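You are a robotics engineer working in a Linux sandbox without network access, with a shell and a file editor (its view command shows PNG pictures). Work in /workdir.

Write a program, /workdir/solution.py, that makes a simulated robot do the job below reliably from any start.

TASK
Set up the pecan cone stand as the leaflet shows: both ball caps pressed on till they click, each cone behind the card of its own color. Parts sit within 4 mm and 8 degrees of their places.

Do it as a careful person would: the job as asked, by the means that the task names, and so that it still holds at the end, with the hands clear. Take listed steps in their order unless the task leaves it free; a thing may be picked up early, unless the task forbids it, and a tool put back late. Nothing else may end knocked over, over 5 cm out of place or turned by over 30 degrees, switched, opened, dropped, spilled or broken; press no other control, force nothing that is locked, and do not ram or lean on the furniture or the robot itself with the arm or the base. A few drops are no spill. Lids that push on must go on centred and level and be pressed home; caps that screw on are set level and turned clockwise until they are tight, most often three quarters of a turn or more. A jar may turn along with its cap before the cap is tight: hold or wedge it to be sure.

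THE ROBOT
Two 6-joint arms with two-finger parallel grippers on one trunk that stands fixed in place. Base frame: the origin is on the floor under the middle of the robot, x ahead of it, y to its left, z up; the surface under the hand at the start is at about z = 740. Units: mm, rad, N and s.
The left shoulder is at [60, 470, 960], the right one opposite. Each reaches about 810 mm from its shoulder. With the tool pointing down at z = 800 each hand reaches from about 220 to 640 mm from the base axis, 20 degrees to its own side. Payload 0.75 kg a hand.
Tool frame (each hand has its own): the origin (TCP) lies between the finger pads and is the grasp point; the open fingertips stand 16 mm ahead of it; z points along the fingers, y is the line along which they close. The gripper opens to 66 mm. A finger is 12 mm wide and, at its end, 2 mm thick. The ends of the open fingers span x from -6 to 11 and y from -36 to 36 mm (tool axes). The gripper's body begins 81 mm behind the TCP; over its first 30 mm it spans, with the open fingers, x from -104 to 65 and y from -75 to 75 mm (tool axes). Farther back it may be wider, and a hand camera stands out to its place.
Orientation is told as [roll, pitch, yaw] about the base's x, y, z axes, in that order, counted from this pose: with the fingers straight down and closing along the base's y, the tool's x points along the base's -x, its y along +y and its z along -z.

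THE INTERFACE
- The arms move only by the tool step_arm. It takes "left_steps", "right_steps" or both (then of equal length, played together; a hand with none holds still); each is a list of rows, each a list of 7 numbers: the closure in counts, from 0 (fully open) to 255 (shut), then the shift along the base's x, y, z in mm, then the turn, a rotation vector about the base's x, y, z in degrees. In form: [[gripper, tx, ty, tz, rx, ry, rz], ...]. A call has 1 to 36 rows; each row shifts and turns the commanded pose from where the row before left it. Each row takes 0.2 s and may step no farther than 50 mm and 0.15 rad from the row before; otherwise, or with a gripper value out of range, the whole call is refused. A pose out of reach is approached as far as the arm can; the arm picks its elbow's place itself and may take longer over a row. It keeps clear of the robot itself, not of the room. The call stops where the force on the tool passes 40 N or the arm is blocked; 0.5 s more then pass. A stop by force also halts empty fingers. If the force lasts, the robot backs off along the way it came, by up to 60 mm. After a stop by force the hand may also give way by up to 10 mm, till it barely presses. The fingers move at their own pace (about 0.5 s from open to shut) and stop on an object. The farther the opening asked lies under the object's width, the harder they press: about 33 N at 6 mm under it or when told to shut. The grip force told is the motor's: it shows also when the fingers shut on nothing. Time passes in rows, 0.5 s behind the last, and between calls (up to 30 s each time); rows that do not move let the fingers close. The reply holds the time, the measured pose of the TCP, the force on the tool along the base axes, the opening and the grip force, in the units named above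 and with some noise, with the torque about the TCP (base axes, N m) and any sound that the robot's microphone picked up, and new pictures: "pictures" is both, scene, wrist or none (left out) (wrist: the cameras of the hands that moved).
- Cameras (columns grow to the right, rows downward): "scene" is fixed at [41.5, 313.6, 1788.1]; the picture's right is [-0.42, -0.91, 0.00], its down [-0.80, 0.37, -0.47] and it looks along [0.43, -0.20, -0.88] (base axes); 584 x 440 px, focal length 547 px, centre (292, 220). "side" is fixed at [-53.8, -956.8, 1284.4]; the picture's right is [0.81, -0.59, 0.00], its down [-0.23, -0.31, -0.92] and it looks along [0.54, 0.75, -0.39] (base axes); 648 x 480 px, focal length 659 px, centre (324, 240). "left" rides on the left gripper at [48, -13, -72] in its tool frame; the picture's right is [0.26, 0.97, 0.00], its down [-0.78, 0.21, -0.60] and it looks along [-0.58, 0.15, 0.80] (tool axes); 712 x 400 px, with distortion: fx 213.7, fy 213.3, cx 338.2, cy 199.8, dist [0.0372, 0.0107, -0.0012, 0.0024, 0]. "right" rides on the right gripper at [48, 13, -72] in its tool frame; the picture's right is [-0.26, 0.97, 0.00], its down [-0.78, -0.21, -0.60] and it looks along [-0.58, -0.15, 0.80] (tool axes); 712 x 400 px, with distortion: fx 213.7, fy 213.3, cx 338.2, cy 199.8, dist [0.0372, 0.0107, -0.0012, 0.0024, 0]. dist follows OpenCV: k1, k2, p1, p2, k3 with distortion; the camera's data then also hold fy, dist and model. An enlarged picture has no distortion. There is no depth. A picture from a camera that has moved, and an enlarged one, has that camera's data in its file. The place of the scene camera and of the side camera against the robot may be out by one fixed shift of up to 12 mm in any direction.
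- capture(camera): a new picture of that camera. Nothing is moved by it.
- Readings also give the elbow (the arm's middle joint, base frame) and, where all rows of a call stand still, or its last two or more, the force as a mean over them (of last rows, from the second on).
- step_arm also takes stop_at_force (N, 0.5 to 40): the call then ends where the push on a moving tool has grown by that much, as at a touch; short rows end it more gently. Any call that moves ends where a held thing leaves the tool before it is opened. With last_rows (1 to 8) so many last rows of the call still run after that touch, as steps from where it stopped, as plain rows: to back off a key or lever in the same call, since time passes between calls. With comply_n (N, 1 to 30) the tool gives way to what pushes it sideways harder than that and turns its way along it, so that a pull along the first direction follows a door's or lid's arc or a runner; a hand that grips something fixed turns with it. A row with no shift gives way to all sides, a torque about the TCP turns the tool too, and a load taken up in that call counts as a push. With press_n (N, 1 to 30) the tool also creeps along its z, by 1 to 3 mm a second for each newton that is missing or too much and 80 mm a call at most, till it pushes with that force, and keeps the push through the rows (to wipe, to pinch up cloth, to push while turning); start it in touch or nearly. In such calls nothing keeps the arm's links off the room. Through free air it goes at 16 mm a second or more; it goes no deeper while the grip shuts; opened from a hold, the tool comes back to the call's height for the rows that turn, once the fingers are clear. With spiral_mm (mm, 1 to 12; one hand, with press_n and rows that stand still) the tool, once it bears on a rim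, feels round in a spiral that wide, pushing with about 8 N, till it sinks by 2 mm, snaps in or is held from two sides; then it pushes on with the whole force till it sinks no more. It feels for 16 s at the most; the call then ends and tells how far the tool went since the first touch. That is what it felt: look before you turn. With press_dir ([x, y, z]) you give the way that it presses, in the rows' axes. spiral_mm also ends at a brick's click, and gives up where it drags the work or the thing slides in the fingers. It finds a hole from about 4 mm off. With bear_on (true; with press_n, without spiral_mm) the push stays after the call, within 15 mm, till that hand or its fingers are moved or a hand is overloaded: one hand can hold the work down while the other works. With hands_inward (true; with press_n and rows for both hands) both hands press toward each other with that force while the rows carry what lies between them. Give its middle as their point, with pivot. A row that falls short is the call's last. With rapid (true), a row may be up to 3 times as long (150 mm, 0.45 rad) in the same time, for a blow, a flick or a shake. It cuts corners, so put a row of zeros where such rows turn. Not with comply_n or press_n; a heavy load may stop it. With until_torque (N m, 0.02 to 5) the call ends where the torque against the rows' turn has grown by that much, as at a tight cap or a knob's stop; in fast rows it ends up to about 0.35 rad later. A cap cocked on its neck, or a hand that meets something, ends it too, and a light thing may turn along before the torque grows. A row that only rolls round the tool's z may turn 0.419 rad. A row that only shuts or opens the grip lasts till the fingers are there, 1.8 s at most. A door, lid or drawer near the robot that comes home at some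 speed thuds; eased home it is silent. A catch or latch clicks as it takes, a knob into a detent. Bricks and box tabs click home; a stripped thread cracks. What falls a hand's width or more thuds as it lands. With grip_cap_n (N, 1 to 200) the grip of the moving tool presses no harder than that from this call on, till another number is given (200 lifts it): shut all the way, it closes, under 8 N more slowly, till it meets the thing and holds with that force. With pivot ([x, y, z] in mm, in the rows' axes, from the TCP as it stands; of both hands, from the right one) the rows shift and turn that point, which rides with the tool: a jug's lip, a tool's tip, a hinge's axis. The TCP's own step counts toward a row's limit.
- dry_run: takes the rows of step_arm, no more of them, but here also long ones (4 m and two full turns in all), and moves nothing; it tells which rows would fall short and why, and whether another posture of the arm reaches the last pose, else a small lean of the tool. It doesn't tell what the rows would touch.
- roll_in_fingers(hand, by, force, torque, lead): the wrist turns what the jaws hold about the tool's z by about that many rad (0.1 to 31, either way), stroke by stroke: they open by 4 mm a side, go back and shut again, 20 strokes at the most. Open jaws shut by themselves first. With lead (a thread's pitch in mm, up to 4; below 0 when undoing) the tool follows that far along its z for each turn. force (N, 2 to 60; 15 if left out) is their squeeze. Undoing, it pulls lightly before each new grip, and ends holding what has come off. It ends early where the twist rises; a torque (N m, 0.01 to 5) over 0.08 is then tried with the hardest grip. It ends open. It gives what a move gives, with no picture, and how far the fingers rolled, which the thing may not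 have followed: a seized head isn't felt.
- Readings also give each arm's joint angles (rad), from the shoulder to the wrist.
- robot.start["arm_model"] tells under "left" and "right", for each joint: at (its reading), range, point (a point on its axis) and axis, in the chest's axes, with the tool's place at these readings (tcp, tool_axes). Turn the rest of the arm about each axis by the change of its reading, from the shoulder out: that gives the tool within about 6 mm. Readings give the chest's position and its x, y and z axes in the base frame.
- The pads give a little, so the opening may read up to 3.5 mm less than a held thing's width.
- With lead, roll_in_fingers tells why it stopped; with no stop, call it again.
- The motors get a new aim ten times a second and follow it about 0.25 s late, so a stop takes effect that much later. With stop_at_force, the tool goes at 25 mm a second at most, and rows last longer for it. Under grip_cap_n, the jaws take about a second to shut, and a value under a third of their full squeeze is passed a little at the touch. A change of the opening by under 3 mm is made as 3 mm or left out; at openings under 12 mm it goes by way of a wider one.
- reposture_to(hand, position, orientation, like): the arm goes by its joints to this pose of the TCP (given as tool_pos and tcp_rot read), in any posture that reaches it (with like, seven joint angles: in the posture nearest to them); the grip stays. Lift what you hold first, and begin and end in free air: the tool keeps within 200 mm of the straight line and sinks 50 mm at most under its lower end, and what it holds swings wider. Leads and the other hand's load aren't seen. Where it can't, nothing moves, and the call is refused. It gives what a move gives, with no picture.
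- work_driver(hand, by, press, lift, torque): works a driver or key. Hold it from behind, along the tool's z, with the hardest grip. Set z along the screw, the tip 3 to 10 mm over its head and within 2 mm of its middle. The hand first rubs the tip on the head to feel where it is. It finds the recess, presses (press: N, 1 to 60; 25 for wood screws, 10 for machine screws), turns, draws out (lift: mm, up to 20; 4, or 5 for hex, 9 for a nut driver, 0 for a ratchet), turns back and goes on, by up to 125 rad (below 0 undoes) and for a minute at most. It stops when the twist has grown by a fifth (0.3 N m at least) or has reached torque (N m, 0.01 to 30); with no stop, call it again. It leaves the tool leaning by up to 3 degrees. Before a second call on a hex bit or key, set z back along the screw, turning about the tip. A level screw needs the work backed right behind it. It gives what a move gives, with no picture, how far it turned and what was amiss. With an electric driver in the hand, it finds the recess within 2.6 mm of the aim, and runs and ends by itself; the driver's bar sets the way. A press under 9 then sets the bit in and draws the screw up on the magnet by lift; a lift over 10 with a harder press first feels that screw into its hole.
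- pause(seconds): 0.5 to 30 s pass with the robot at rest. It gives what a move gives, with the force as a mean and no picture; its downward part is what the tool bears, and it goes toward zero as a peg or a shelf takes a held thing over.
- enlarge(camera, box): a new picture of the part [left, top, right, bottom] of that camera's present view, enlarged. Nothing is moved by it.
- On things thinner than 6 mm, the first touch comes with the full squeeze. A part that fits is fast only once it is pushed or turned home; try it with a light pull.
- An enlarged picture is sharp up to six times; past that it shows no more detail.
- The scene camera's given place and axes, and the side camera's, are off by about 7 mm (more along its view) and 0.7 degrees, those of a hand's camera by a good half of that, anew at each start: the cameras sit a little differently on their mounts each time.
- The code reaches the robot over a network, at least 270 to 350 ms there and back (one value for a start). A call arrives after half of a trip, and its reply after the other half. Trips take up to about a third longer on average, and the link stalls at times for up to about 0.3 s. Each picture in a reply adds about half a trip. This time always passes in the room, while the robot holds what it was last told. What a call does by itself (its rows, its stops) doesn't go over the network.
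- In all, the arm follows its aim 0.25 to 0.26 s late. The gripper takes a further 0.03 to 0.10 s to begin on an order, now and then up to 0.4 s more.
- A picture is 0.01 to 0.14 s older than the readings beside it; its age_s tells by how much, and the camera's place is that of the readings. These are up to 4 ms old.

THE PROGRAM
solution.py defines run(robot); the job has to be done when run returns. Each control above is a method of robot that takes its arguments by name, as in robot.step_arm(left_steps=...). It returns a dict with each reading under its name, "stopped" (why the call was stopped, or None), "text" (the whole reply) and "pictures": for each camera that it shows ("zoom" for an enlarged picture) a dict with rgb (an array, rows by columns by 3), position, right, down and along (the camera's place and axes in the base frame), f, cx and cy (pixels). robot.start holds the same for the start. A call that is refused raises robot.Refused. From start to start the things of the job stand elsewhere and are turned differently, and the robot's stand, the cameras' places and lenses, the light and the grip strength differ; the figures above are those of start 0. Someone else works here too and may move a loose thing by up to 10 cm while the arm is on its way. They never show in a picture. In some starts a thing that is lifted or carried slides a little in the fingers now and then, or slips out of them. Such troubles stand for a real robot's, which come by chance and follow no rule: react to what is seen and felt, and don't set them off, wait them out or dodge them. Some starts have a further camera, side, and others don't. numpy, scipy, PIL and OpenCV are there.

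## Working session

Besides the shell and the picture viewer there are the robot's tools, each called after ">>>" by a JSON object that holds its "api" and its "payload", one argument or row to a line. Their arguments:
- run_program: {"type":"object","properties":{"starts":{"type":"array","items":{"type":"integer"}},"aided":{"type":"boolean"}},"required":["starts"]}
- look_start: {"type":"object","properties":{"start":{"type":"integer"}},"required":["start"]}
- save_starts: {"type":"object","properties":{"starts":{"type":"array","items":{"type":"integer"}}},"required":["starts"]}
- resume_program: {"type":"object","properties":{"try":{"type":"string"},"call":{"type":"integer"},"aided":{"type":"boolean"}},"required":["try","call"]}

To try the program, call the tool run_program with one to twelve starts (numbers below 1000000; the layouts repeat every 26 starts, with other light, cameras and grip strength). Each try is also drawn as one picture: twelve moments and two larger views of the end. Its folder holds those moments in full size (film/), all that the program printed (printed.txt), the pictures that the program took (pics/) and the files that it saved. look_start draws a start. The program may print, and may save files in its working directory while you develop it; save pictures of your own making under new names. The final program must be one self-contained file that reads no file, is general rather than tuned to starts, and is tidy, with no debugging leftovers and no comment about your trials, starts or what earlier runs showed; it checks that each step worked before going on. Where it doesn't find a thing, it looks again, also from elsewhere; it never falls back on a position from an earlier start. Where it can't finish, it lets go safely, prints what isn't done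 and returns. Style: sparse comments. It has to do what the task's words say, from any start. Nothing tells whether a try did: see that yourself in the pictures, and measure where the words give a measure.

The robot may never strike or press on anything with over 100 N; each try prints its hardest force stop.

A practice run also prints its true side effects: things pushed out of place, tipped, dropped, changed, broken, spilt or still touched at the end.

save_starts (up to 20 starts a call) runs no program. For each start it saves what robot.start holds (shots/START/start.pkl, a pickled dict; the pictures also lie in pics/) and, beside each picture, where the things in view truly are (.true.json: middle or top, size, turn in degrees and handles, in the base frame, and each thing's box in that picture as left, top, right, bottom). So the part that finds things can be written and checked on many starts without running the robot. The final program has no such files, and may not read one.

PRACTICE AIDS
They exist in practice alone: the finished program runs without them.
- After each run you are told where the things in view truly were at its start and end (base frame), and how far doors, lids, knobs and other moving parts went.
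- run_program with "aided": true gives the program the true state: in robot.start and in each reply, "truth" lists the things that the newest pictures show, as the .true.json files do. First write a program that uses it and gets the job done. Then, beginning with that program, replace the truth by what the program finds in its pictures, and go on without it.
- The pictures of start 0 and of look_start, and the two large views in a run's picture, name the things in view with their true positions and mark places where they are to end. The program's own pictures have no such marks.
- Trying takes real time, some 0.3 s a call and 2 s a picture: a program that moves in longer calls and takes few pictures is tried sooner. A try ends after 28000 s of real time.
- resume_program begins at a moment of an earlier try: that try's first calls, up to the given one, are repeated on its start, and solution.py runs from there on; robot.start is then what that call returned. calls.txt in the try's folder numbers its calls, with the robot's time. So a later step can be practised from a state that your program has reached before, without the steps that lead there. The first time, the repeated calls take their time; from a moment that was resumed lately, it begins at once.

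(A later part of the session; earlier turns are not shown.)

```bash
cd /workdir; cat src/d_vision.py
```

```text
# ---------------------------------------------------------------- vision

BINS = 16


def tone(rgb):
    """Brightness and two hues, on scales that don't depend on the light."""
    L = np.log(rgb + 25)
    return np.stack([L.mean(-1), 1.6 * (L[..., 0] - L[..., 1]), 1.6 * (L[..., 2] - L[..., 1])], -1)


def edge_distances(img):
    """For each direction of brightening, then for either sense, the distance to such an edge in half pixels."""
    F = cv2.GaussianBlur(tone(img), (0, 0), 0.8)
    F = F - 0.7 * cv2.GaussianBlur(F, (0, 0), 4)
    gx, gy = (cv2.Sobel(F, cv2.CV_32F, *d, scale=1 / 8) for d in ((1, 0), (0, 1)))
    a = 0.5 * np.arctan2(2 * (gx * gy).sum(-1), (gx * gx - gy * gy).sum(-1))
    g = gx * np.cos(a)[..., None] + gy * np.sin(a)[..., None]
    a = a + np.pi * (g[..., 0] < 0)
    size = norm(g, axis=-1)
    low = max(0.008, 2.2 * np.median(size))
    dx, dy = (np.clip(size * f(a) * 10000, -3e4, 3e4).astype(np.int16) for f in (np.cos, np.sin))
    found = cv2.Canny(dx, dy, low * 10000, low * 16000, L2gradient=True) > 0
    rows, cols = np.nonzero(found)
    a = a[found]
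    maps = np.empty((BINS + BINS // 2,) + found.shape, np.uint8)
    for k in range(BINS):
        mask = np.ones(found.shape, np.uint8)
        hit = abs(wrap(a - k * 2 * np.pi / BINS)) < rad(21)
        mask[rows[hit], cols[hit]] = 0
        maps[k] = np.minimum(2 * cv2.distanceTransform(mask, cv2.DIST_L2, 3) + 0.5, 255)
    maps[BINS:] = np.minimum(maps[:BINS // 2], maps[BINS // 2:BINS])
    return maps


class Lens:
    """A camera without distortion at the pose T; screens are what stands in its way."""

    def __init__(self, T, f, c, w, h, screens=()):
        self.T, self.f, self.c, self.w, self.h, self.screens = T, f, np.array(c, float), w, h, list(screens)

    @property
    def eye(self):
        return self.T[:3, 3]

    def project(self, P):
        Q = (P - self.eye) @ self.T[:3, :3]
        depth = np.maximum(Q[..., 2:], 1e-3)
        return self.c + self.f * Q[..., :2] / depth, depth[..., 0]

    def inside(self, uv, margin=3):
        return (uv > margin).all(-1) & (uv < np.array([self.w, self.h]) - 1 - margin).all(-1)

    def slopes(self, P):
        """How the pixels of points move as the points do."""
        Q = (P - self.eye) @ self.T[:3, :3]
        R = self.T[:3, :3].T
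        return (R[None, :2] - (Q[:, :2] / Q[:, 2:])[:, :, None] * R[2]) * (self.f / Q[:, 2])[:, None, None]


class View(Lens):
    """An enlarged picture of a camera."""

    def __init__(self, picture, camera=None):
        self.rgb, self.camera = np.asarray(picture["rgb"]), camera
        super().__init__(camera_pose(picture), float(picture["f"]), (picture["cx"] - 0.5, picture["cy"] - 0.5),
                         *self.rgb.shape[1::-1])
        self.smooth = cv2.GaussianBlur(self.rgb.astype(np.float32), (0, 0), 0.7)
        self.grain = float(np.median(norm(np.diff(tone(self.smooth[::5]), axis=1), axis=-1)))
        self.paints, self.doubt = {}, (2.0, 0.3)

    @cached_property
    def distances(self):
        return edge_distances(self.smooth)

    def painted(self, paint):
        if not self.paints:
            r, g, b = np.moveaxis(np.log(self.smooth + 12), -1, 0)
            light = np.percentile(g[::4, ::4], 75)
            self.paints = {"red": (r - g > 0.62) & (g - b < 0.33 * (r - g)), "green": (g - r > 0.1) & (g - b > 0.2),
                           "blue": (b - r > 0.15) & (b > g), "dark": g < light - 0.5,
                           "white": (r - b < 0.42) & (abs(r - g) < 0.25) & (g > light - 0.6)}
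        return self.paints[paint]

    def pixels(self, P):
        """Rows and columns of points, and which of them lie in the picture."""
        uv = self.project(P)[0] + 0.5
        u, v = np.clip(uv[..., 0], 0, self.w - 1), np.clip(uv[..., 1], 0, self.h - 1)
        return v.astype(np.int32), u.astype(np.int32), (u == uv[..., 0]) & (v == uv[..., 1])

    def closeness(self, P, bins, width):
        v, u, shown = self.pixels(P)
        near = (1 / (1 + (np.arange(256) / (2 * width)) ** 2)).astype(np.float32)
        return np.where(shown, near[self.distances[bins, v, u]], 0.25)

    def covered(self, things=()):
        mask = np.zeros((self.h, self.w), np.uint8)
        for thing in self.screens + list(things):
            for corners in thing.shape.corners:
                uv, depth = self.project(apply(thing.T, corners))
                if depth.min() > 3:
                    cv2.fillConvexPoly(mask, cv2.convexHull(uv.astype(np.int32)), 1)
        return mask > 0


def camera_pose(picture):
    return squared_up(pose(np.column_stack([picture[k] for k in ("right", "down", "along")]), picture["position"]))


def in_sight(eye, P, things):
    clear = np.ones(len(P), bool)
    for thing in things:
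        back = inv(thing.T)
        clear &= ~hides(thing.shape, apply(back, eye), apply(back, P), thing.blur)
    return clear


class Trace:
    """The edge points of some things that a view should show; with others None, wherever they fall."""

    def __init__(self, view, things, others=(), pitch=5.0, most=400):
        rows = [np.zeros((0, 11))]
        screens = list(things) if others is None else list({id(t): t for t in (*things, *others, *view.screens)}.values())
        for i, thing in enumerate(things):
            eye = apply(inv(thing.T), view.eye)
            E = thing.shape.seen_from(eye)
            P = apply(thing.T, E[:, :3])
            uv, depth = view.project(P)
            ahead = view.project(P + E[:, 3:6] @ thing.T[:3, :3].T * E[:, 9:10])[0]
            ok = (view.inside(uv) | (others is None)) & (depth > 15)
            walked = np.cumsum(np.minimum(norm(ahead - uv, axis=1), pitch) * ok) // pitch
            ok &= np.diff(walked, prepend=0) > 0
            E, P = E[ok], P[ok]
            if len(E):
                ok = ~hides(thing.shape, eye, E[:, :3], -0.4) & (P[:, 2] > TABLE - 3)
                ok &= in_sight(view.eye, P, [t for t in screens if t is not thing])
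                rows.append(np.c_[E[ok, :9], E[ok, 10], np.full(ok.sum(), i)])
        rows = np.vstack(rows)
        if len(rows) > most:
            rows = rows[np.linspace(0, len(rows) - 1, most).astype(int)]
        self.view, self.things, self.rows = view, list(things), rows
        self.signed, self.owner = rows[:, 9] > 0, rows[:, 10].astype(int)
        self.update()

    def __len__(self):
        return len(self.rows)

    def update(self):
        T = np.array([t.T for t in self.things])[self.owner]
        turn = lambda v: np.einsum("nij,nj->ni", T[:, :3, :3], v)
        self.P = turn(self.rows[:, :3]) + T[:, :3, 3]
        self.uv, self.depth = self.view.project(self.P)
        self.J = self.view.slopes(self.P)
        self.along = unit(np.einsum("nij,nj->ni", self.J, turn(self.rows[:, 3:6])))
        self.across = self.along[:, ::-1] * [1, -1]
        into = np.einsum("nij,nj->ni", self.J, turn(self.rows[:, 6:9]))
        self.across *= np.where((into * self.across).sum(1) < 0, -1, 1)[:, None]

    def bins(self):
        k = np.round(np.arctan2(self.across[:, 1], self.across[:, 0]) * BINS / (2 * np.pi)).astype(int)
        return np.where(self.signed, k % BINS, BINS + k % (BINS // 2))

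    def motion(self, pivot):
        """Shifts across the edges, in pixels, for a twist of the things about pivot."""
        n = np.einsum("ni,nij->nj", self.across, self.J)
        return np.c_[n, np.cross(self.P - pivot, n)]

    def measure(self, reach):
        """Offsets to the edges in the picture, across each edge, and how clear these are."""
        half = int(2 * reach) + 3
        s = np.arange(-half, half + 1) * 0.5
        grid = (self.uv[:, None, None] + self.along[:, None, None] * np.array([-1.5, 0, 1.5])[None, :, None, None]
                + self.across[:, None, None] * s[None, None, :, None]).reshape(-1, len(s), 2).astype(np.float32)
        strip = cv2.remap(self.view.smooth, grid, None, cv2.INTER_LINEAR, borderMode=cv2.BORDER_REPLICATE)
        strip = strip.reshape(len(self), 3, len(s), 3).mean(1)
        g = (strip[:, 2:] - strip[:, :-2]) / (strip.mean(1, keepdims=True) + 25)
        g = np.stack([g.mean(-1), 1.6 * (g[..., 0] - g[..., 1]), 1.6 * (g[..., 2] - g[..., 1])], -1)
        size = norm(g, axis=-1)
        size *= ~self.signed[:, None] | (g[..., 0] > 0)
        mid, left, right = size[:, 1:-1], size[:, :-2], size[:, 2:]
        peak = (mid > left) & (mid >= right) & (mid > max(0.012, 1.3 * self.view.grain))
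        s = s[2:-2]
        k = np.argmax(peak * np.sqrt(np.minimum(mid, 0.1)) * np.exp(-0.5 * (s / (0.6 * reach)) ** 2), 1)
        i = np.arange(len(self))
        mid, left, right = mid[i, k], left[i, k], right[i, k]
        offset = s[k] + 0.25 * (right - left) / np.maximum(2 * mid - left - right, 1e-9) * peak[i, k]
        return offset, peak[i, k] * np.minimum(mid / 0.04, 1)

    def hits(self):
        """How well each point lies on an edge, from 0 to 1."""
        if not len(self):
            return np.zeros(0)
        self.update()
        offset, clear = self.measure(2.5)
        return clear * np.exp(-(offset / 1.5) ** 4)


def support(traces, thing=None):
    """The share of the points that lie on an edge, a little less where they are few."""
    hits = [t.hits()[[thing in (None, t.things[i]) for i in t.owner]] for t in traces if len(t)]
    hits = np.concatenate(hits + [np.zeros(0)])
    return float(hits.sum() / (len(hits) + 4))


def spread(shift, turn, R=None):
    """The square root of a twist's covariance: mm and degrees along the axes R."""
    L = np.diag(np.r_[np.ones(3) * shift, np.ones(3) * rad(turn)])
    return L if R is None else np.kron(np.eye(2), R) @ L


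def sliding(shift, turn):
    return spread((shift, shift, 0), (0, 0, turn))[:, [0, 1, 5]]


class Freedom:
    """Views or things that may move together by the twist L @ z about pivot, with z of unit spread."""

    def __init__(self, members, L, pivot, moved=np.zeros(6)):
        self.members, self.L, self.pivot = list(members), L, np.array(pivot, float)
        self.z = np.linalg.lstsq(L, moved)[0]

    def set(self, z):
        M = twist(self.L @ z, self.pivot) @ inv(twist(self.L @ self.z, self.pivot))
        self.z = np.array(z)
        for member in self.members:
            member.T = M @ member.T

    def moves(self, trace):
        return np.array([t in self.members for t in trace.things], float)[trace.owner] - (trace.view in self.members)

    def motion(self, trace):
        moves = self.moves(trace)
        if not moves.any():
            return np.zeros((len(trace), len(self.z)))
        return moves[:, None] * trace.motion(self.pivot + (self.L @ self.z)[:3]) @ self.L


def refine(traces, freedoms, reaches=(4, 3, 2, 2)):
    """Moves the freedoms till the edges fit; gives the covariance that is left."""
    traces = [t for t in traces if len(t)]
    cuts = np.cumsum([len(f.z) for f in freedoms])
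    H = np.eye(cuts[-1])
    for reach in reaches if traces else ():
        J, r, w = [], [], []
        for trace in traces:
            trace.update()
            offset, clear = trace.measure(reach)
            J.append(np.hstack([f.motion(trace) for f in freedoms]))
            r.append(offset)
            w.append(clear)
        J, r, w = np.vstack(J), np.concatenate(r), np.concatenate(w)
        z = np.concatenate([f.z for f in freedoms])
        step = np.zeros(len(z))
        for scale in (reach * 0.6, reach * 0.4, reach * 0.3):
            weight = w / (1 + ((r - J @ step) / scale) ** 2) ** 2
            H = (J.T * weight) @ J + np.eye(len(z))
            step = np.linalg.solve(H, J.T @ (weight * r) - z)
        for f, part in zip(freedoms, np.split(z + step, cuts[:-1])):
            f.set(part)
    for trace in traces:
        trace.update()
    return np.linalg.inv(H)


def search(traces, freedom, tries=900):
    """Finds the best fit within the freedom's spread, by a swarm of guesses that narrows down."""
    traces = [t for t in traces if len(t) and freedom.moves(t).any()]
    if not traces:
        return
    total = sum(np.count_nonzero(freedom.moves(t)) for t in traces)
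    now = twist(freedom.L @ freedom.z, freedom.pivot)
    sets, J = [], []
    for t in traces:
        t.update()
        pick = np.flatnonzero(freedom.moves(t))
        pick = pick[np.linspace(0, len(pick) - 1, max(1, min(len(pick), 160 * len(pick) // total))).astype(int)]
        sets.append((t.view, t.P[pick], t.bins()[pick]))
        J.append(freedom.motion(t)[pick])
    J = np.vstack(J)
    gain, axes = np.linalg.eigh(J.T @ J / len(J))
    gain = np.sqrt(np.maximum(gain, 1e-12))

    def score(zs, width):
        xi = zs @ freedom.L.T
        R, shift = Rotation.from_rotvec(xi[:, 3:]).as_matrix(), xi[:, None, :3]
        fit = 0
        for view, P, bins in sets:
            if view in freedom.members:
                Q = apply(now, (P - freedom.pivot - shift) @ R + freedom.pivot)
            else:
                Q = (apply(inv(now), P) - freedom.pivot) @ R.transpose(0, 2, 1) + shift + freedom.pivot
            fit = fit + view.closeness(Q, bins, width).sum(1)
        return fit / len(J) - 0.004 * (zs * zs).sum(1)

    rng = np.random.default_rng(1)
    zs = np.vstack([freedom.z, freedom.z + rng.normal(size=(2 * tries, len(gain)))])
    width = max(gain.max() / 3.5, 2.0)
    while True:
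        best = zs[np.argsort(-score(zs, width))[:tries // 30]]
        if width < 1.6:
            break
        jitter = rng.normal(size=(30 * len(best), len(gain))) * np.minimum(0.6 * width / gain, 0.5) @ axes.T
        zs = np.vstack([best, np.repeat(best, 30, 0) + jitter])
        width *= 0.7
    freedom.set(best[0])


def put(group, T):
    """Moves things together, so that the first comes to T."""
    M = T @ inv(group[0].T)
    for thing in group:
        thing.T = squared_up(M @ thing.T)


def paint_share(traces, thing):
    """How much of what lies just within the thing's edges has its colour."""
    shares = [np.zeros(0)]
    for t in traces:
        if len(t) and thing in t.things:
            u, v = (t.uv + 2.5 * t.across + 0.5)[t.owner == t.things.index(thing)].astype(int).T
            shares.append(t.view.painted(thing.paint)[np.clip(v, 0, t.view.h - 1), np.clip(u, 0, t.view.w - 1)])
    shares = np.concatenate(shares)
    return float(shares.sum() / (len(shares) + 1))


def quality(traces, thing):
    """How sure it is, from 0 to 1, that the thing and those traced with it lie where they are put."""
    if thing.paint in (None, "white"):
        return support(traces)
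    return support(traces) * min(1, paint_share(traces, thing) / 0.55)


def likely_places(view, group, centre, size, level, others):
    """Poses on a level at which the edges of a group of things might lie, the likeliest first."""
    root = group[0]
    step = 3 if root.shape.radius < 80 else 6
    grid = np.mgrid[-size[0]:size[0] + 1:step, -size[1]:size[1] + 1:step].transpose(1, 2, 0) + centre[:2]
    covered = view.covered(others)
    height = level + apply(root.rest, root.shape.middle)[2]
    v, u, shown = view.pixels(np.dstack([grid, np.full(grid.shape[:2], height)]))
    if root.paint:
        shown &= cv2.blur((view.painted(root.paint) & ~covered).astype(np.float32), (5, 5))[v, u] > 0.3
    if not shown.any():
        return []
    centre = grid[shown].mean(0)
    rows, cols = (np.flatnonzero(shown.any(axis)) for axis in (1, 0))
    grid, shown = (a[rows[0]:rows[-1] + 1, cols[0]:cols[-1] + 1] for a in (grid, shown))
    width = 0.7 * step * view.f / norm(np.r_[centre, level] - view.eye)
    near = (255 / (1 + (np.arange(256) / (2 * width)) ** 2)).astype(np.uint8)[view.distances]
    near[:, covered] = 64
    K = np.array([[view.f, 0, view.c[0]], [0, view.f, view.c[1]], [0, 0, 1]]) @ view.T[:3, :3].T
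    yaws = rad(np.arange(0, root.period, 5))
    fits = np.zeros((len(yaws),) + shown.shape, np.float32)
    for fit, yaw in zip(fits, yaws):
        put(group, at(*centre, level, yaw) @ root.rest)
        trace = Trace(view, group, None, pitch=3, most=70)
        for P, k in zip(trace.P + np.r_[grid[0, 0] - centre, 0] - view.eye, trace.bins()):
            fit += cv2.warpPerspective(near[k], K @ np.c_[step * Y, step * X, P], shown.shape[::-1],
                                       flags=cv2.WARP_INVERSE_MAP | cv2.INTER_NEAREST, borderValue=64)
        fit *= shown / (255 * max(len(trace), 1))
    places = []
    while len(places) < 7 and fits.max() > 0.36:
        i, *cell = np.unravel_index(fits.argmax(), fits.shape)
        places.append(at(*grid[tuple(cell)], level, yaws[i]) @ root.rest)
        fits[(abs(wrap(yaws - yaws[i])) < 0.4)[:, None, None] & (norm(grid - grid[tuple(cell)], axis=2) < 18)] = 0
    return places


def detect(view, group, centre, size, others, level=TABLE):
    """Fits of a group of things that rests somewhere in an area, each as quality and pose."""
    root, before = group[0], view.T
    found = []
    for T in likely_places(view, group, np.array(centre, float), size, level, others):
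        put(group, T)
        ray = turn_onto(Z, unit(root.middle - view.eye))
        doubt = spread((0.1, 0.1, view.doubt[0]), view.doubt[1], ray)
        freedoms = [Freedom(group, sliding(5, 4), root.middle), Freedom([view], doubt, root.middle)]
        refine([Trace(view, group, others, most=150)], freedoms, (6, 4, 3))
        trace = Trace(view, group, others, most=9999)
        refine([trace], freedoms, (3, 2))
        shown = len(trace) / max(len(Trace(view, group, None, most=9999)), 1)
        found.append((quality([trace], root) * min(1, 0.45 + shown), root.T))
        view.T = before
    return sorted(found, key=lambda fit: -fit[0])
```

```bash
cd /workdir; cat src/e_arm.py src/f_sight.py
```

```text
# ---------------------------------------------------------------- arms

UPPER, FORE, HAND, BEND = 305.94, 300.0, 199.7, 0.1974
LOW, HIGH = np.array([[-2.0, -1.5, 0.42, -2.7, 0.2, -2.98], [2.0, 1.17, 2.9, 2.7, 2.14, 2.98]])
SIDES = {"left": -1.0, "right": 1.0}
TIP, OPEN = np.array([3.5, 0.0, 16.0]), 66.0

# how far each joint trails its aim (rad): by the weights' levers, by friction and by torque (N m)
SAG = np.array([[0, 0, 0, 0], [-47.6, -28.1, -4.6, 3.3], [0, -33.6, -15.5, -4.9],
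                [0, 0, -43.4, 5.9], [0, 0, -17.4, -2.5], [0, 0, 0, 6.8]]) / 1000
FRICTION = np.array([1.8, 10.5, 7.0, 1.2, 3.0, 2.2]) / 1000
REVERSAL = np.array([3, 0.7, 1.5, 5, 4, 4]) / 1000
SOFTNESS = 1 / np.array([60.0, 265, 227, 56, 150, 56])

# spread of what calibration finds: joint offsets, flex of shoulder and elbow, the camera's mount, height
ERRORS = np.r_[rad([1.5, 1, 1, 3, 2, 3]), 0.01, 0.01, 4, 4, 6, rad([0.4, 0.4, 0.4]), 2]


def shoulder(side):
    return np.array([60.0, -470.0 * side, 960.0])


def chain(side, q):
    """The tool's pose, the joints' axes, a point on each, and the frames of upper arm and forearm."""
    waist = rz(side * q[0])
    upper, fore = waist @ ry(q[1] + BEND), waist @ ry(q[1] + q[2])
    rolled = fore @ rz(side * q[3])
    R = rolled @ ry(q[4]) @ rz(side * q[5])
    top = shoulder(side)
    elbow = top + upper[:, 2] * UPPER
    wrist = elbow + fore[:, 2] * FORE
    axes = np.array([side * Z, waist[:, 1], waist[:, 1], side * fore[:, 2], rolled[:, 1], side * R[:, 2]])
    points = np.array([top, top, elbow, wrist, wrist, wrist])
    return pose(R, wrist + R[:, 2] * HAND), axes, points, (pose(upper, top), pose(rolled, elbow))


def forward(side, q):
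    return chain(side, q)[0]


def jacobian(side, q, pivot):
    _, axes, points, _ = chain(side, q)
    return np.vstack([np.cross(axes, pivot - points).T, axes.T])


def inverse(side, T):
    """Joint angles for one or many poses, with the elbow up and the wrist bent forward; straight if out of reach."""
    x, y, z = np.moveaxis(T[..., :3, 3] - HAND * T[..., :3, 2] - shoulder(side), -1, 0)
    d = np.clip(np.sqrt(x * x + y * y + z * z), 100, UPPER + FORE - 0.01)
    heading, pitch = np.arctan2(y, x), np.arctan2(np.hypot(x, y), z)
    q1 = pitch - np.arccos((UPPER ** 2 + d * d - FORE ** 2) / (2 * UPPER * d)) - BEND
    pitch = pitch + np.arccos((FORE ** 2 + d * d - UPPER ** 2) / (2 * FORE * d))
    c, s, cp, sp = (f(a)[..., None] for a in (heading, pitch) for f in (np.cos, np.sin))
    ahead, across, up = c * T[..., 0, :3] + s * T[..., 1, :3], c * T[..., 1, :3] - s * T[..., 0, :3], T[..., 2, :3]
    under, along = cp * ahead - sp * up, sp * ahead + cp * up
    return np.stack([side * heading, q1, pitch - q1, side * np.arctan2(across[..., 2], under[..., 2]),
                     np.arccos(np.clip(along[..., 2], -1, 1)), side * np.arctan2(along[..., 1], -along[..., 0])], -1)


def levers(side, q):
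    """For each joint, the levers (m) of weights at elbow, wrist, along the tool and beside it."""
    T, axes, points, _ = chain(side, q)
    arms = np.array([points[2] - points[1], points[3] - points[2], 200 * T[:3, 2], 200 * T[:3, 0]])
    carried = np.arange(6)[:, None] <= [1, 2, 5, 5]
    return axes @ np.cross(Z, arms).T * carried / 1000


def body(margin, blur, *solids, pitch=6.0):
    """A thing without edges to look for, given by convex solids and the room to be kept round it."""
    shape = Shape()
    for corners in solids:
        shape.solid(corners)
    thing = Thing("body", T=np.eye(4), shape=shape.bound(pitch))
    thing.margin, thing.blur = margin, blur
    return thing


def slices(*levels):
    return [(x, y, z) for xs, ys, zs in levels for x in xs for y in ys for z in zs]


def arm_bodies(side):
    """Two fingers, hand, forearm and upper arm."""
    fingers = []
    for s in (1, -1):
        tip, pad = ((-1.5, 8.5), (0, 2 * s), [16]), ((-7, 11.5), (1.5 * s, 8 * s), [0])
        neck, root = ((-21, 19), (5 * s, 22 * s), [-38]), ((-22, 26), (6 * s, 29 * s), (-52, -81))
        fingers.append(body(1.0, 1.5, slices(tip, pad, neck), slices(neck, root), pitch=3.0))
    hand = body(4.0, 3.0, slices(((-24, 24), (-75, 75), (-108, -81))), slices(((-33, 33), (-38, 38), (-215, -95))),
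                slices(((36, 64), (13 * side - 13, 13 * side + 13), (-96, -66))),
                slices(((-100, -56), (-23, 23), [-92]), ((-106, -30), (-23, 23), [-112]), ((-70, -30), (-23, 23), [-138])))
    fore = body(12.0, 8.0, slices(((-25, 25), (-25, 25), (0, 190))), slices(((-28, 28), (-38, 38), (190, 325))), pitch=15.0)
    upper = body(15.0, 10.0, slices(((-85, 30), (-40, 40), (0, 335))), pitch=25.0)
    return fingers + [hand, fore, upper]


class Trouble(Exception):
    """A step didn't go as planned; the thing at hand is then looked for and taken up anew."""


class Arm:
    """One arm. Its true pose T is its reading, put right by the calibration and by the last look."""

    def __init__(self, robot, name):
        self.robot, self.name, self.side = robot, name, SIDES[name]
        self.errors, self.bias = np.zeros(len(ERRORS)), np.zeros(6)
        self.bodies, self.ghosts = arm_bodies(self.side), arm_bodies(self.side)
        self.held, self.grip, self.closure, self.heard = None, None, 0, ""
        # for each joint: what it trails beyond sag and friction, and the way it last went
        self.trail, self.way = np.zeros(6), np.zeros(6)
        self.note(robot.start)
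        self.mount = inv(forward(self.side, self.q)) @ camera_pose(robot.start["pictures"][name])
        self.aim, self.aim_known = forward(self.side, self.q), False

    def note(self, reply):
        roll, pitch, yaw = reply[self.name + "_tcp_rot"]
        self.width = reply[self.name + "_gripper_width"]
        self.stand_at(pose(rz(yaw) @ ry(pitch) @ rx(roll) @ DOWN, reply[self.name + "_tool_pos"]))

    def stand_at(self, reading):
        self.q = inverse(self.side, reading)
        self.update()

    def update(self):
        self.T = self.place(self.bodies, self.q, self.width)
        if self.held:
            self.held.T = self.T @ self.grip

    def flexed(self, q, errors):
        q = q + errors[:6]
        q[1:3] += errors[6:8] * (levers(self.side, q)[1:3, :2].sum(1) - [0.4, 0.25]) / 0.25
        return q

    def place(self, bodies, q, width):
        """Puts the bodies where the arm is at these readings; gives the tool's pose."""
        T, _, _, (upper, fore) = chain(self.side, self.flexed(q, self.errors))
        T = twist(self.bias + np.r_[0, 0, self.errors[14], 0, 0, 0], T[:3, 3]) @ T
        for thing, frame in zip(bodies, (T @ at(y=width / 2), T @ at(y=-width / 2), T, fore, upper)):
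            thing.T = frame
        return T

    def camera_on(self, T, errors):
        return T @ twist(errors[8:14], self.mount[:3, 3]) @ self.mount

    def camera_at(self, q, errors):
        return self.camera_on(at(z=errors[14]) @ forward(self.side, self.flexed(q, errors)), errors)

    def solve(self, T):
        """The readings at which the tool is truly at T, or None."""
        q = inverse(self.side, twist(-self.bias - np.r_[0, 0, self.errors[14], 0, 0, 0], T[:3, 3]) @ T)
        if q[2] < BEND + 0.05:
            return None
        q -= self.errors[:6]
        q -= self.flexed(q, self.errors) - q - self.errors[:6]
        return q if (q > LOW).all() and (q < HIGH).all() else None

    def sag(self, q):
        return (levers(self.side, q) * SAG).sum(1)

    def aim_for(self, q, force=np.zeros(3)):
        torque = jacobian(self.side, q, forward(self.side, q)[:3, 3])[:3].T @ force / 1000
        return q + self.sag(q) + self.trail + FRICTION * self.way + SOFTNESS * torque

    def play(self, aims, **options):
        """Sends joint aims as rows of the tool's pose; tells whether all of them ran."""
        self.heard = ""
        for first in range(0, len(aims), 36):
            rows = []
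            for q in aims[first:first + 36]:
                T = forward(self.side, q)
                step = np.r_[T[:3, 3] - self.aim[:3, 3], deg(rotvec(T[:3, :3] @ self.aim[:3, :3].T))]
                step /= max(1, norm(step[:3]) / 49, norm(step[3:]) / 8.5)
                rows.append([self.closure, *step.tolist()])
                self.aim = pose(rot(rad(step[3:])) @ self.aim[:3, :3], self.aim[:3, 3] + step[:3])
            reply = self.robot.step_arm(**{self.name + "_steps": rows}, **options)
            self.note(reply)
            self.heard += reply["text"].lower()
            if reply["stopped"]:
                self.aim, self.aim_known = forward(self.side, self.q), False
                return False
        return True

    def reset_aim(self):
        """Tells the robot outright where to aim; in free air only."""
        self.way[:] = 0
        self.aim = forward(self.side, self.aim_for(self.q))
        angles = Rotation.from_matrix(self.aim[:3, :3] @ DOWN).as_euler("xyz")
        self.note(self.robot.reposture_to(hand=self.name, position=self.aim[:3, 3].tolist(), orientation=angles.tolist()))
        self.aim_known = True

    def follow(self, path, free=True):
        """Runs through joint readings. What the joints still lack after a move in free air is learned."""
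        aims, before = [], self.q
        for q in path:
            self.way = np.clip(self.way + (q - before) / REVERSAL, -1, 1)
            aims.append(self.aim_for(q))
            before = q
        if not self.play(aims + aims[-1:]):
            raise Trouble(f"the {self.name} arm was stopped")
        if free:
            self.trail = np.clip(self.trail + 0.55 * (path[-1] - self.q), -0.02, 0.02)

    def straight(self, A, B, speed):
        """Joint readings along the line from A to B at speed mm a row, or None beyond the reach."""
        xi = untwist(B @ inv(A), A[:3, 3])
        path = [self.solve(between(A, B, t)) for t in eased(max(norm(xi[:3]), 300 * norm(xi[3:])) / speed)]
        if any(q is None for q in path) or abs(np.diff([path[0]] + path, axis=0)).max() > 1:
            return None
        return path

    def move(self, *poses, speed=15.0, free=True):
        paths = [self.straight(A, B, speed) for A, B in zip((self.T,) + poses, poses)]
        if None in paths:
            raise Trouble(f"out of the {self.name} arm's reach")
        self.follow(sum(paths, []), free)

    def descend(self, T, lift=7.0):
        """Comes down to T, always from the same side, as the joints stick."""
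        inward = unit((shoulder(self.side) - T[:3, 3]) * [1, 1, 0])
        self.move(pose(p=lift * Z + 2.5 * (inward + np.cross(Z, inward))) @ T, raised(T, 0.7 * lift), T, speed=5)

    def miss(self, T, points):
        """How far points that ride with the tool are from where they would be with the tool at T."""
        return apply(T, points) - apply(self.T, points)

    def set_fingers(self, width, force=200):
        self.closure = int(np.clip(round((OPEN - width) / 0.2588), 0, 255))
        row = [self.closure, 0, 0, 0, 0, 0, 0]
        self.note(self.robot.step_arm(**{self.name + "_steps": [row] * (3 if force > 100 else 7)}, grip_cap_n=force))


def eased(rows):
    """Shares of a way of so many full rows, with a gentle start and end."""
    n = int(np.ceil(rows)) + (2 if rows > 1 else 0)
    steps = np.minimum(np.minimum(np.arange(n) + 1, n - np.arange(n) - 0.3) / 2.2, 1) if n > 1 else np.ones(1)
    return np.cumsum(steps) / steps.sum()


# ---------------------------------------------------------------- what is where

KIT = (("rack", None, 1), ("base", None, 1), ("shelf", None, 2), ("sign", "dark", 1), ("cone", "red", 2),
       ("cone", "green", 2), ("cone", "blue", 2), ("cap", "red", 2), ("leaflet", "white", 1))
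WORK_MIDDLE, WORK_HALF = np.array([520.0, 0.0, TABLE]), np.array([330.0, 520.0])


def round_about(centre, half, height=0.0):
    """The corners of a box that stands on centre."""
    half = half * np.ones(2)
    return np.array(slices(((-half[0], half[0]), (-half[1], half[1]), (0, height)))) + centre


class Calibration:
    """The errors of an arm, as a freedom of the views of its camera."""

    def __init__(self, arm):
        self.arm, self.z, self.readings = arm, np.zeros(len(ERRORS)), {}

    def set(self, z):
        for view, q in self.readings.items():
            view.T = squared_up(self.arm.camera_at(q, z * ERRORS) @ inv(self.arm.camera_at(q, self.z * ERRORS)) @ view.T)
        self.z, self.arm.errors = z, z * ERRORS
        self.arm.update()

    def slopes(self, q):
        T = self.arm.camera_at(q, self.z * ERRORS)
        moved = (self.arm.camera_at(q, (self.z + d) * ERRORS) for d in np.eye(len(ERRORS)) * 1e-3)
        return np.array([untwist(M @ inv(T), T[:3, 3]) for M in moved]).T * 1e3

    def motion(self, trace):
        if trace.view not in self.readings:
            return np.zeros((len(trace), len(ERRORS)))
        return -trace.motion(trace.view.eye) @ self.slopes(self.readings[trace.view])


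class Scene:
    """The things on the table and the cameras that keep track of them."""

    def __init__(self, robot):
        self.robot, self.things, self.edge = robot, [], None
        self.arms = {name: Arm(robot, name) for name in SIDES}
        self.lenses = {name: View(picture) for name, picture in robot.start["pictures"].items()}
        self.fixed = {name: lens.T for name, lens in self.lenses.items() if name not in SIDES}

    def all(self, kind, paint=None):
        return [t for t in self.things if t.kind == kind and paint in (None, t.paint)]

    def family(self, thing):
        return [thing] + [member for t in self.things if t.on is thing for member in self.family(t)]

    def screens(self):
        return [part for arm in self.arms.values() for part in arm.bodies]

    def lens(self, camera):
        arm, like = self.arms.get(camera), self.lenses[camera]
        T = arm.camera_on(arm.T, arm.errors) if arm else self.fixed[camera]
        return Lens(T, like.f, like.c, like.w, like.h, self.screens())

    def snap(self, camera, P):
        """A picture of the camera, enlarged to hold the points P."""
        lens = self.lens(camera)
        size = np.array([lens.w, lens.h])
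        uv = np.clip(lens.project(np.asarray(P))[0], 0, size)
        half = size / 2 * np.clip((np.ptp(uv, axis=0) / size).max(), 1 / 6, 1)
        middle = np.clip((uv.min(0) + uv.max(0)) / 2, half, size - half)
        box = np.r_[middle - half, middle + half].round().astype(int).tolist()
        view = View(self.robot.enlarge(camera=camera, box=box)["pictures"]["zoom"], camera)
        if camera in self.arms:
            self.arms[camera].stand_at(view.T @ inv(self.arms[camera].mount))
        view.T, view.screens = self.lens(camera).T, [copy(part) for part in self.screens()]
        return view

    def missing(self):
        return [(kind, paint) for kind, paint, count in KIT for _ in range(count - len(self.all(kind, paint)))]

    def gather(self, views):
        """Adds those things of the kit that are still missing and show in the views."""
        for kind, paint in dict.fromkeys(self.missing()):
            make = stocked_rack if kind == "rack" else lambda: [Thing(kind, paint, np.eye(4))]
            fits = [fit for view in views for fit in detect(view, make(), WORK_MIDDLE, WORK_HALF, self.things)]
            for sure, T in sorted(fits, key=lambda fit: -fit[0]):
                group = make()
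                put(group, T)
                if sure > 0.7 and (kind, paint) in self.missing() and all(gap(group[0], t, 0) > -5 for t in self.things):
                    self.things += group

    def find_edge(self, views):
        """Where the table ends on the robot's side."""
        xs = np.arange(360.0, 150, -3)
        P = np.array([[(x, y, TABLE) for y in range(-400, 500, 20)] for x in xs])
        drops = []
        for view in views:
            v, u, shown = view.pixels(P)
            light = np.where(shown & ~view.covered(self.things)[v, u], tone(view.smooth[v, u])[..., 0], np.nan)
            drops.append(light[:-4] - light[4:])
        drops = np.hstack(drops)
        steep = ((drops > 0.15).sum(1) > 0.6 * np.isfinite(drops).sum(1) + 3)
        nearest = min(apply(t.T, t.shape.wires)[:, 0].min() for t in self.things)
        self.edge = min(xs[4:][steep].max() + 3, nearest) if steep.any() else nearest

    def freedom(self, thing, scale):
        if thing.on is None:
            return Freedom(self.family(thing), sliding(0.6, 0.35) * scale, thing.middle)
        home = thing.on.T @ thing.seat
        pivot = apply(home, thing.pivot)
        L = np.kron(np.eye(2), home[:3, :3]) @ thing.play * scale
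        return Freedom(self.family(thing), L, pivot, untwist(thing.T @ inv(home), pivot))

    def look(self, cameras, P, focus):
        """Fits all that shows round the points P to new pictures.

        focus tells for some things how many times their usual play they may be off; gives how sure each of them is."""
        return self.fit([self.snap(camera, P) for camera in cameras], focus)

    def fit(self, views, focus):
        movable = views + self.things + [part for view in views for part in view.screens]
        before = [m.T for m in movable]
        groups = [[t for t in self.family(thing) if t is thing or t not in focus] for thing in focus]
        groups.append([t for t in self.things if not any(t in group for group in groups)])
        best = None
        for wide in (False, True):
            for m, T in zip(movable, before):
                m.T = T
            arms = {}
            for name, arm in self.arms.items():
                riding = [m for v in views if v.camera == name for m in (v, *v.screens)] + [arm.held] * bool(arm.held)
                if riding:
                    arms[arm] = Freedom(riding, spread(1.2, 0.3) * (1 + wide), arm.T[:3, 3] - arm.bias[:3], arm.bias)
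            cameras = [Freedom([v], spread(0.6, 0.05), next(iter(focus)).middle) for v in views if v.camera in self.fixed]
            own = {thing: self.freedom(thing, focus.get(thing, 1)) for thing in self.things}
            traced = lambda: [[Trace(v, group, self.things, most=300) for v in views] for group in groups if group]
            traces = traced()
            if wide:
                for freedom in arms.values():
                    marks = [t for t in traces[-1] if t.view in freedom.members and len(t) > 80]
                    search(marks, freedom)
                for thing, some in zip(focus, traces):
                    search(some, own[thing])
                traces = traced()
            freedoms = [*arms.values(), *cameras, *own.values()]
            refine(sum(traces, []), freedoms, (5, 4, 3))
            traces = traced()
            refine(sum(traces, []), freedoms, (2, 2))
            sure = [quality(some, thing) for thing, some in zip(focus, traces)]
            merit = np.mean(sure) + 0.5 * support(traces[-1]) - 0.03 * wide
            if best is None or merit > best[0]:
                best = merit, sure, [m.T for m in movable], {arm: f.L @ f.z for arm, f in arms.items()}
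            if min(sure) > 0.8:
                break
        _, sure, poses, biases = best
        for m, T in zip(movable, poses):
            m.T = squared_up(T)
        for arm, bias in biases.items():
            arm.bias = bias
            if arm.held:
                arm.grip = squared_up(inv(arm.place(arm.bodies, arm.q, arm.width)) @ arm.held.T)
            arm.update()
        return sure
```

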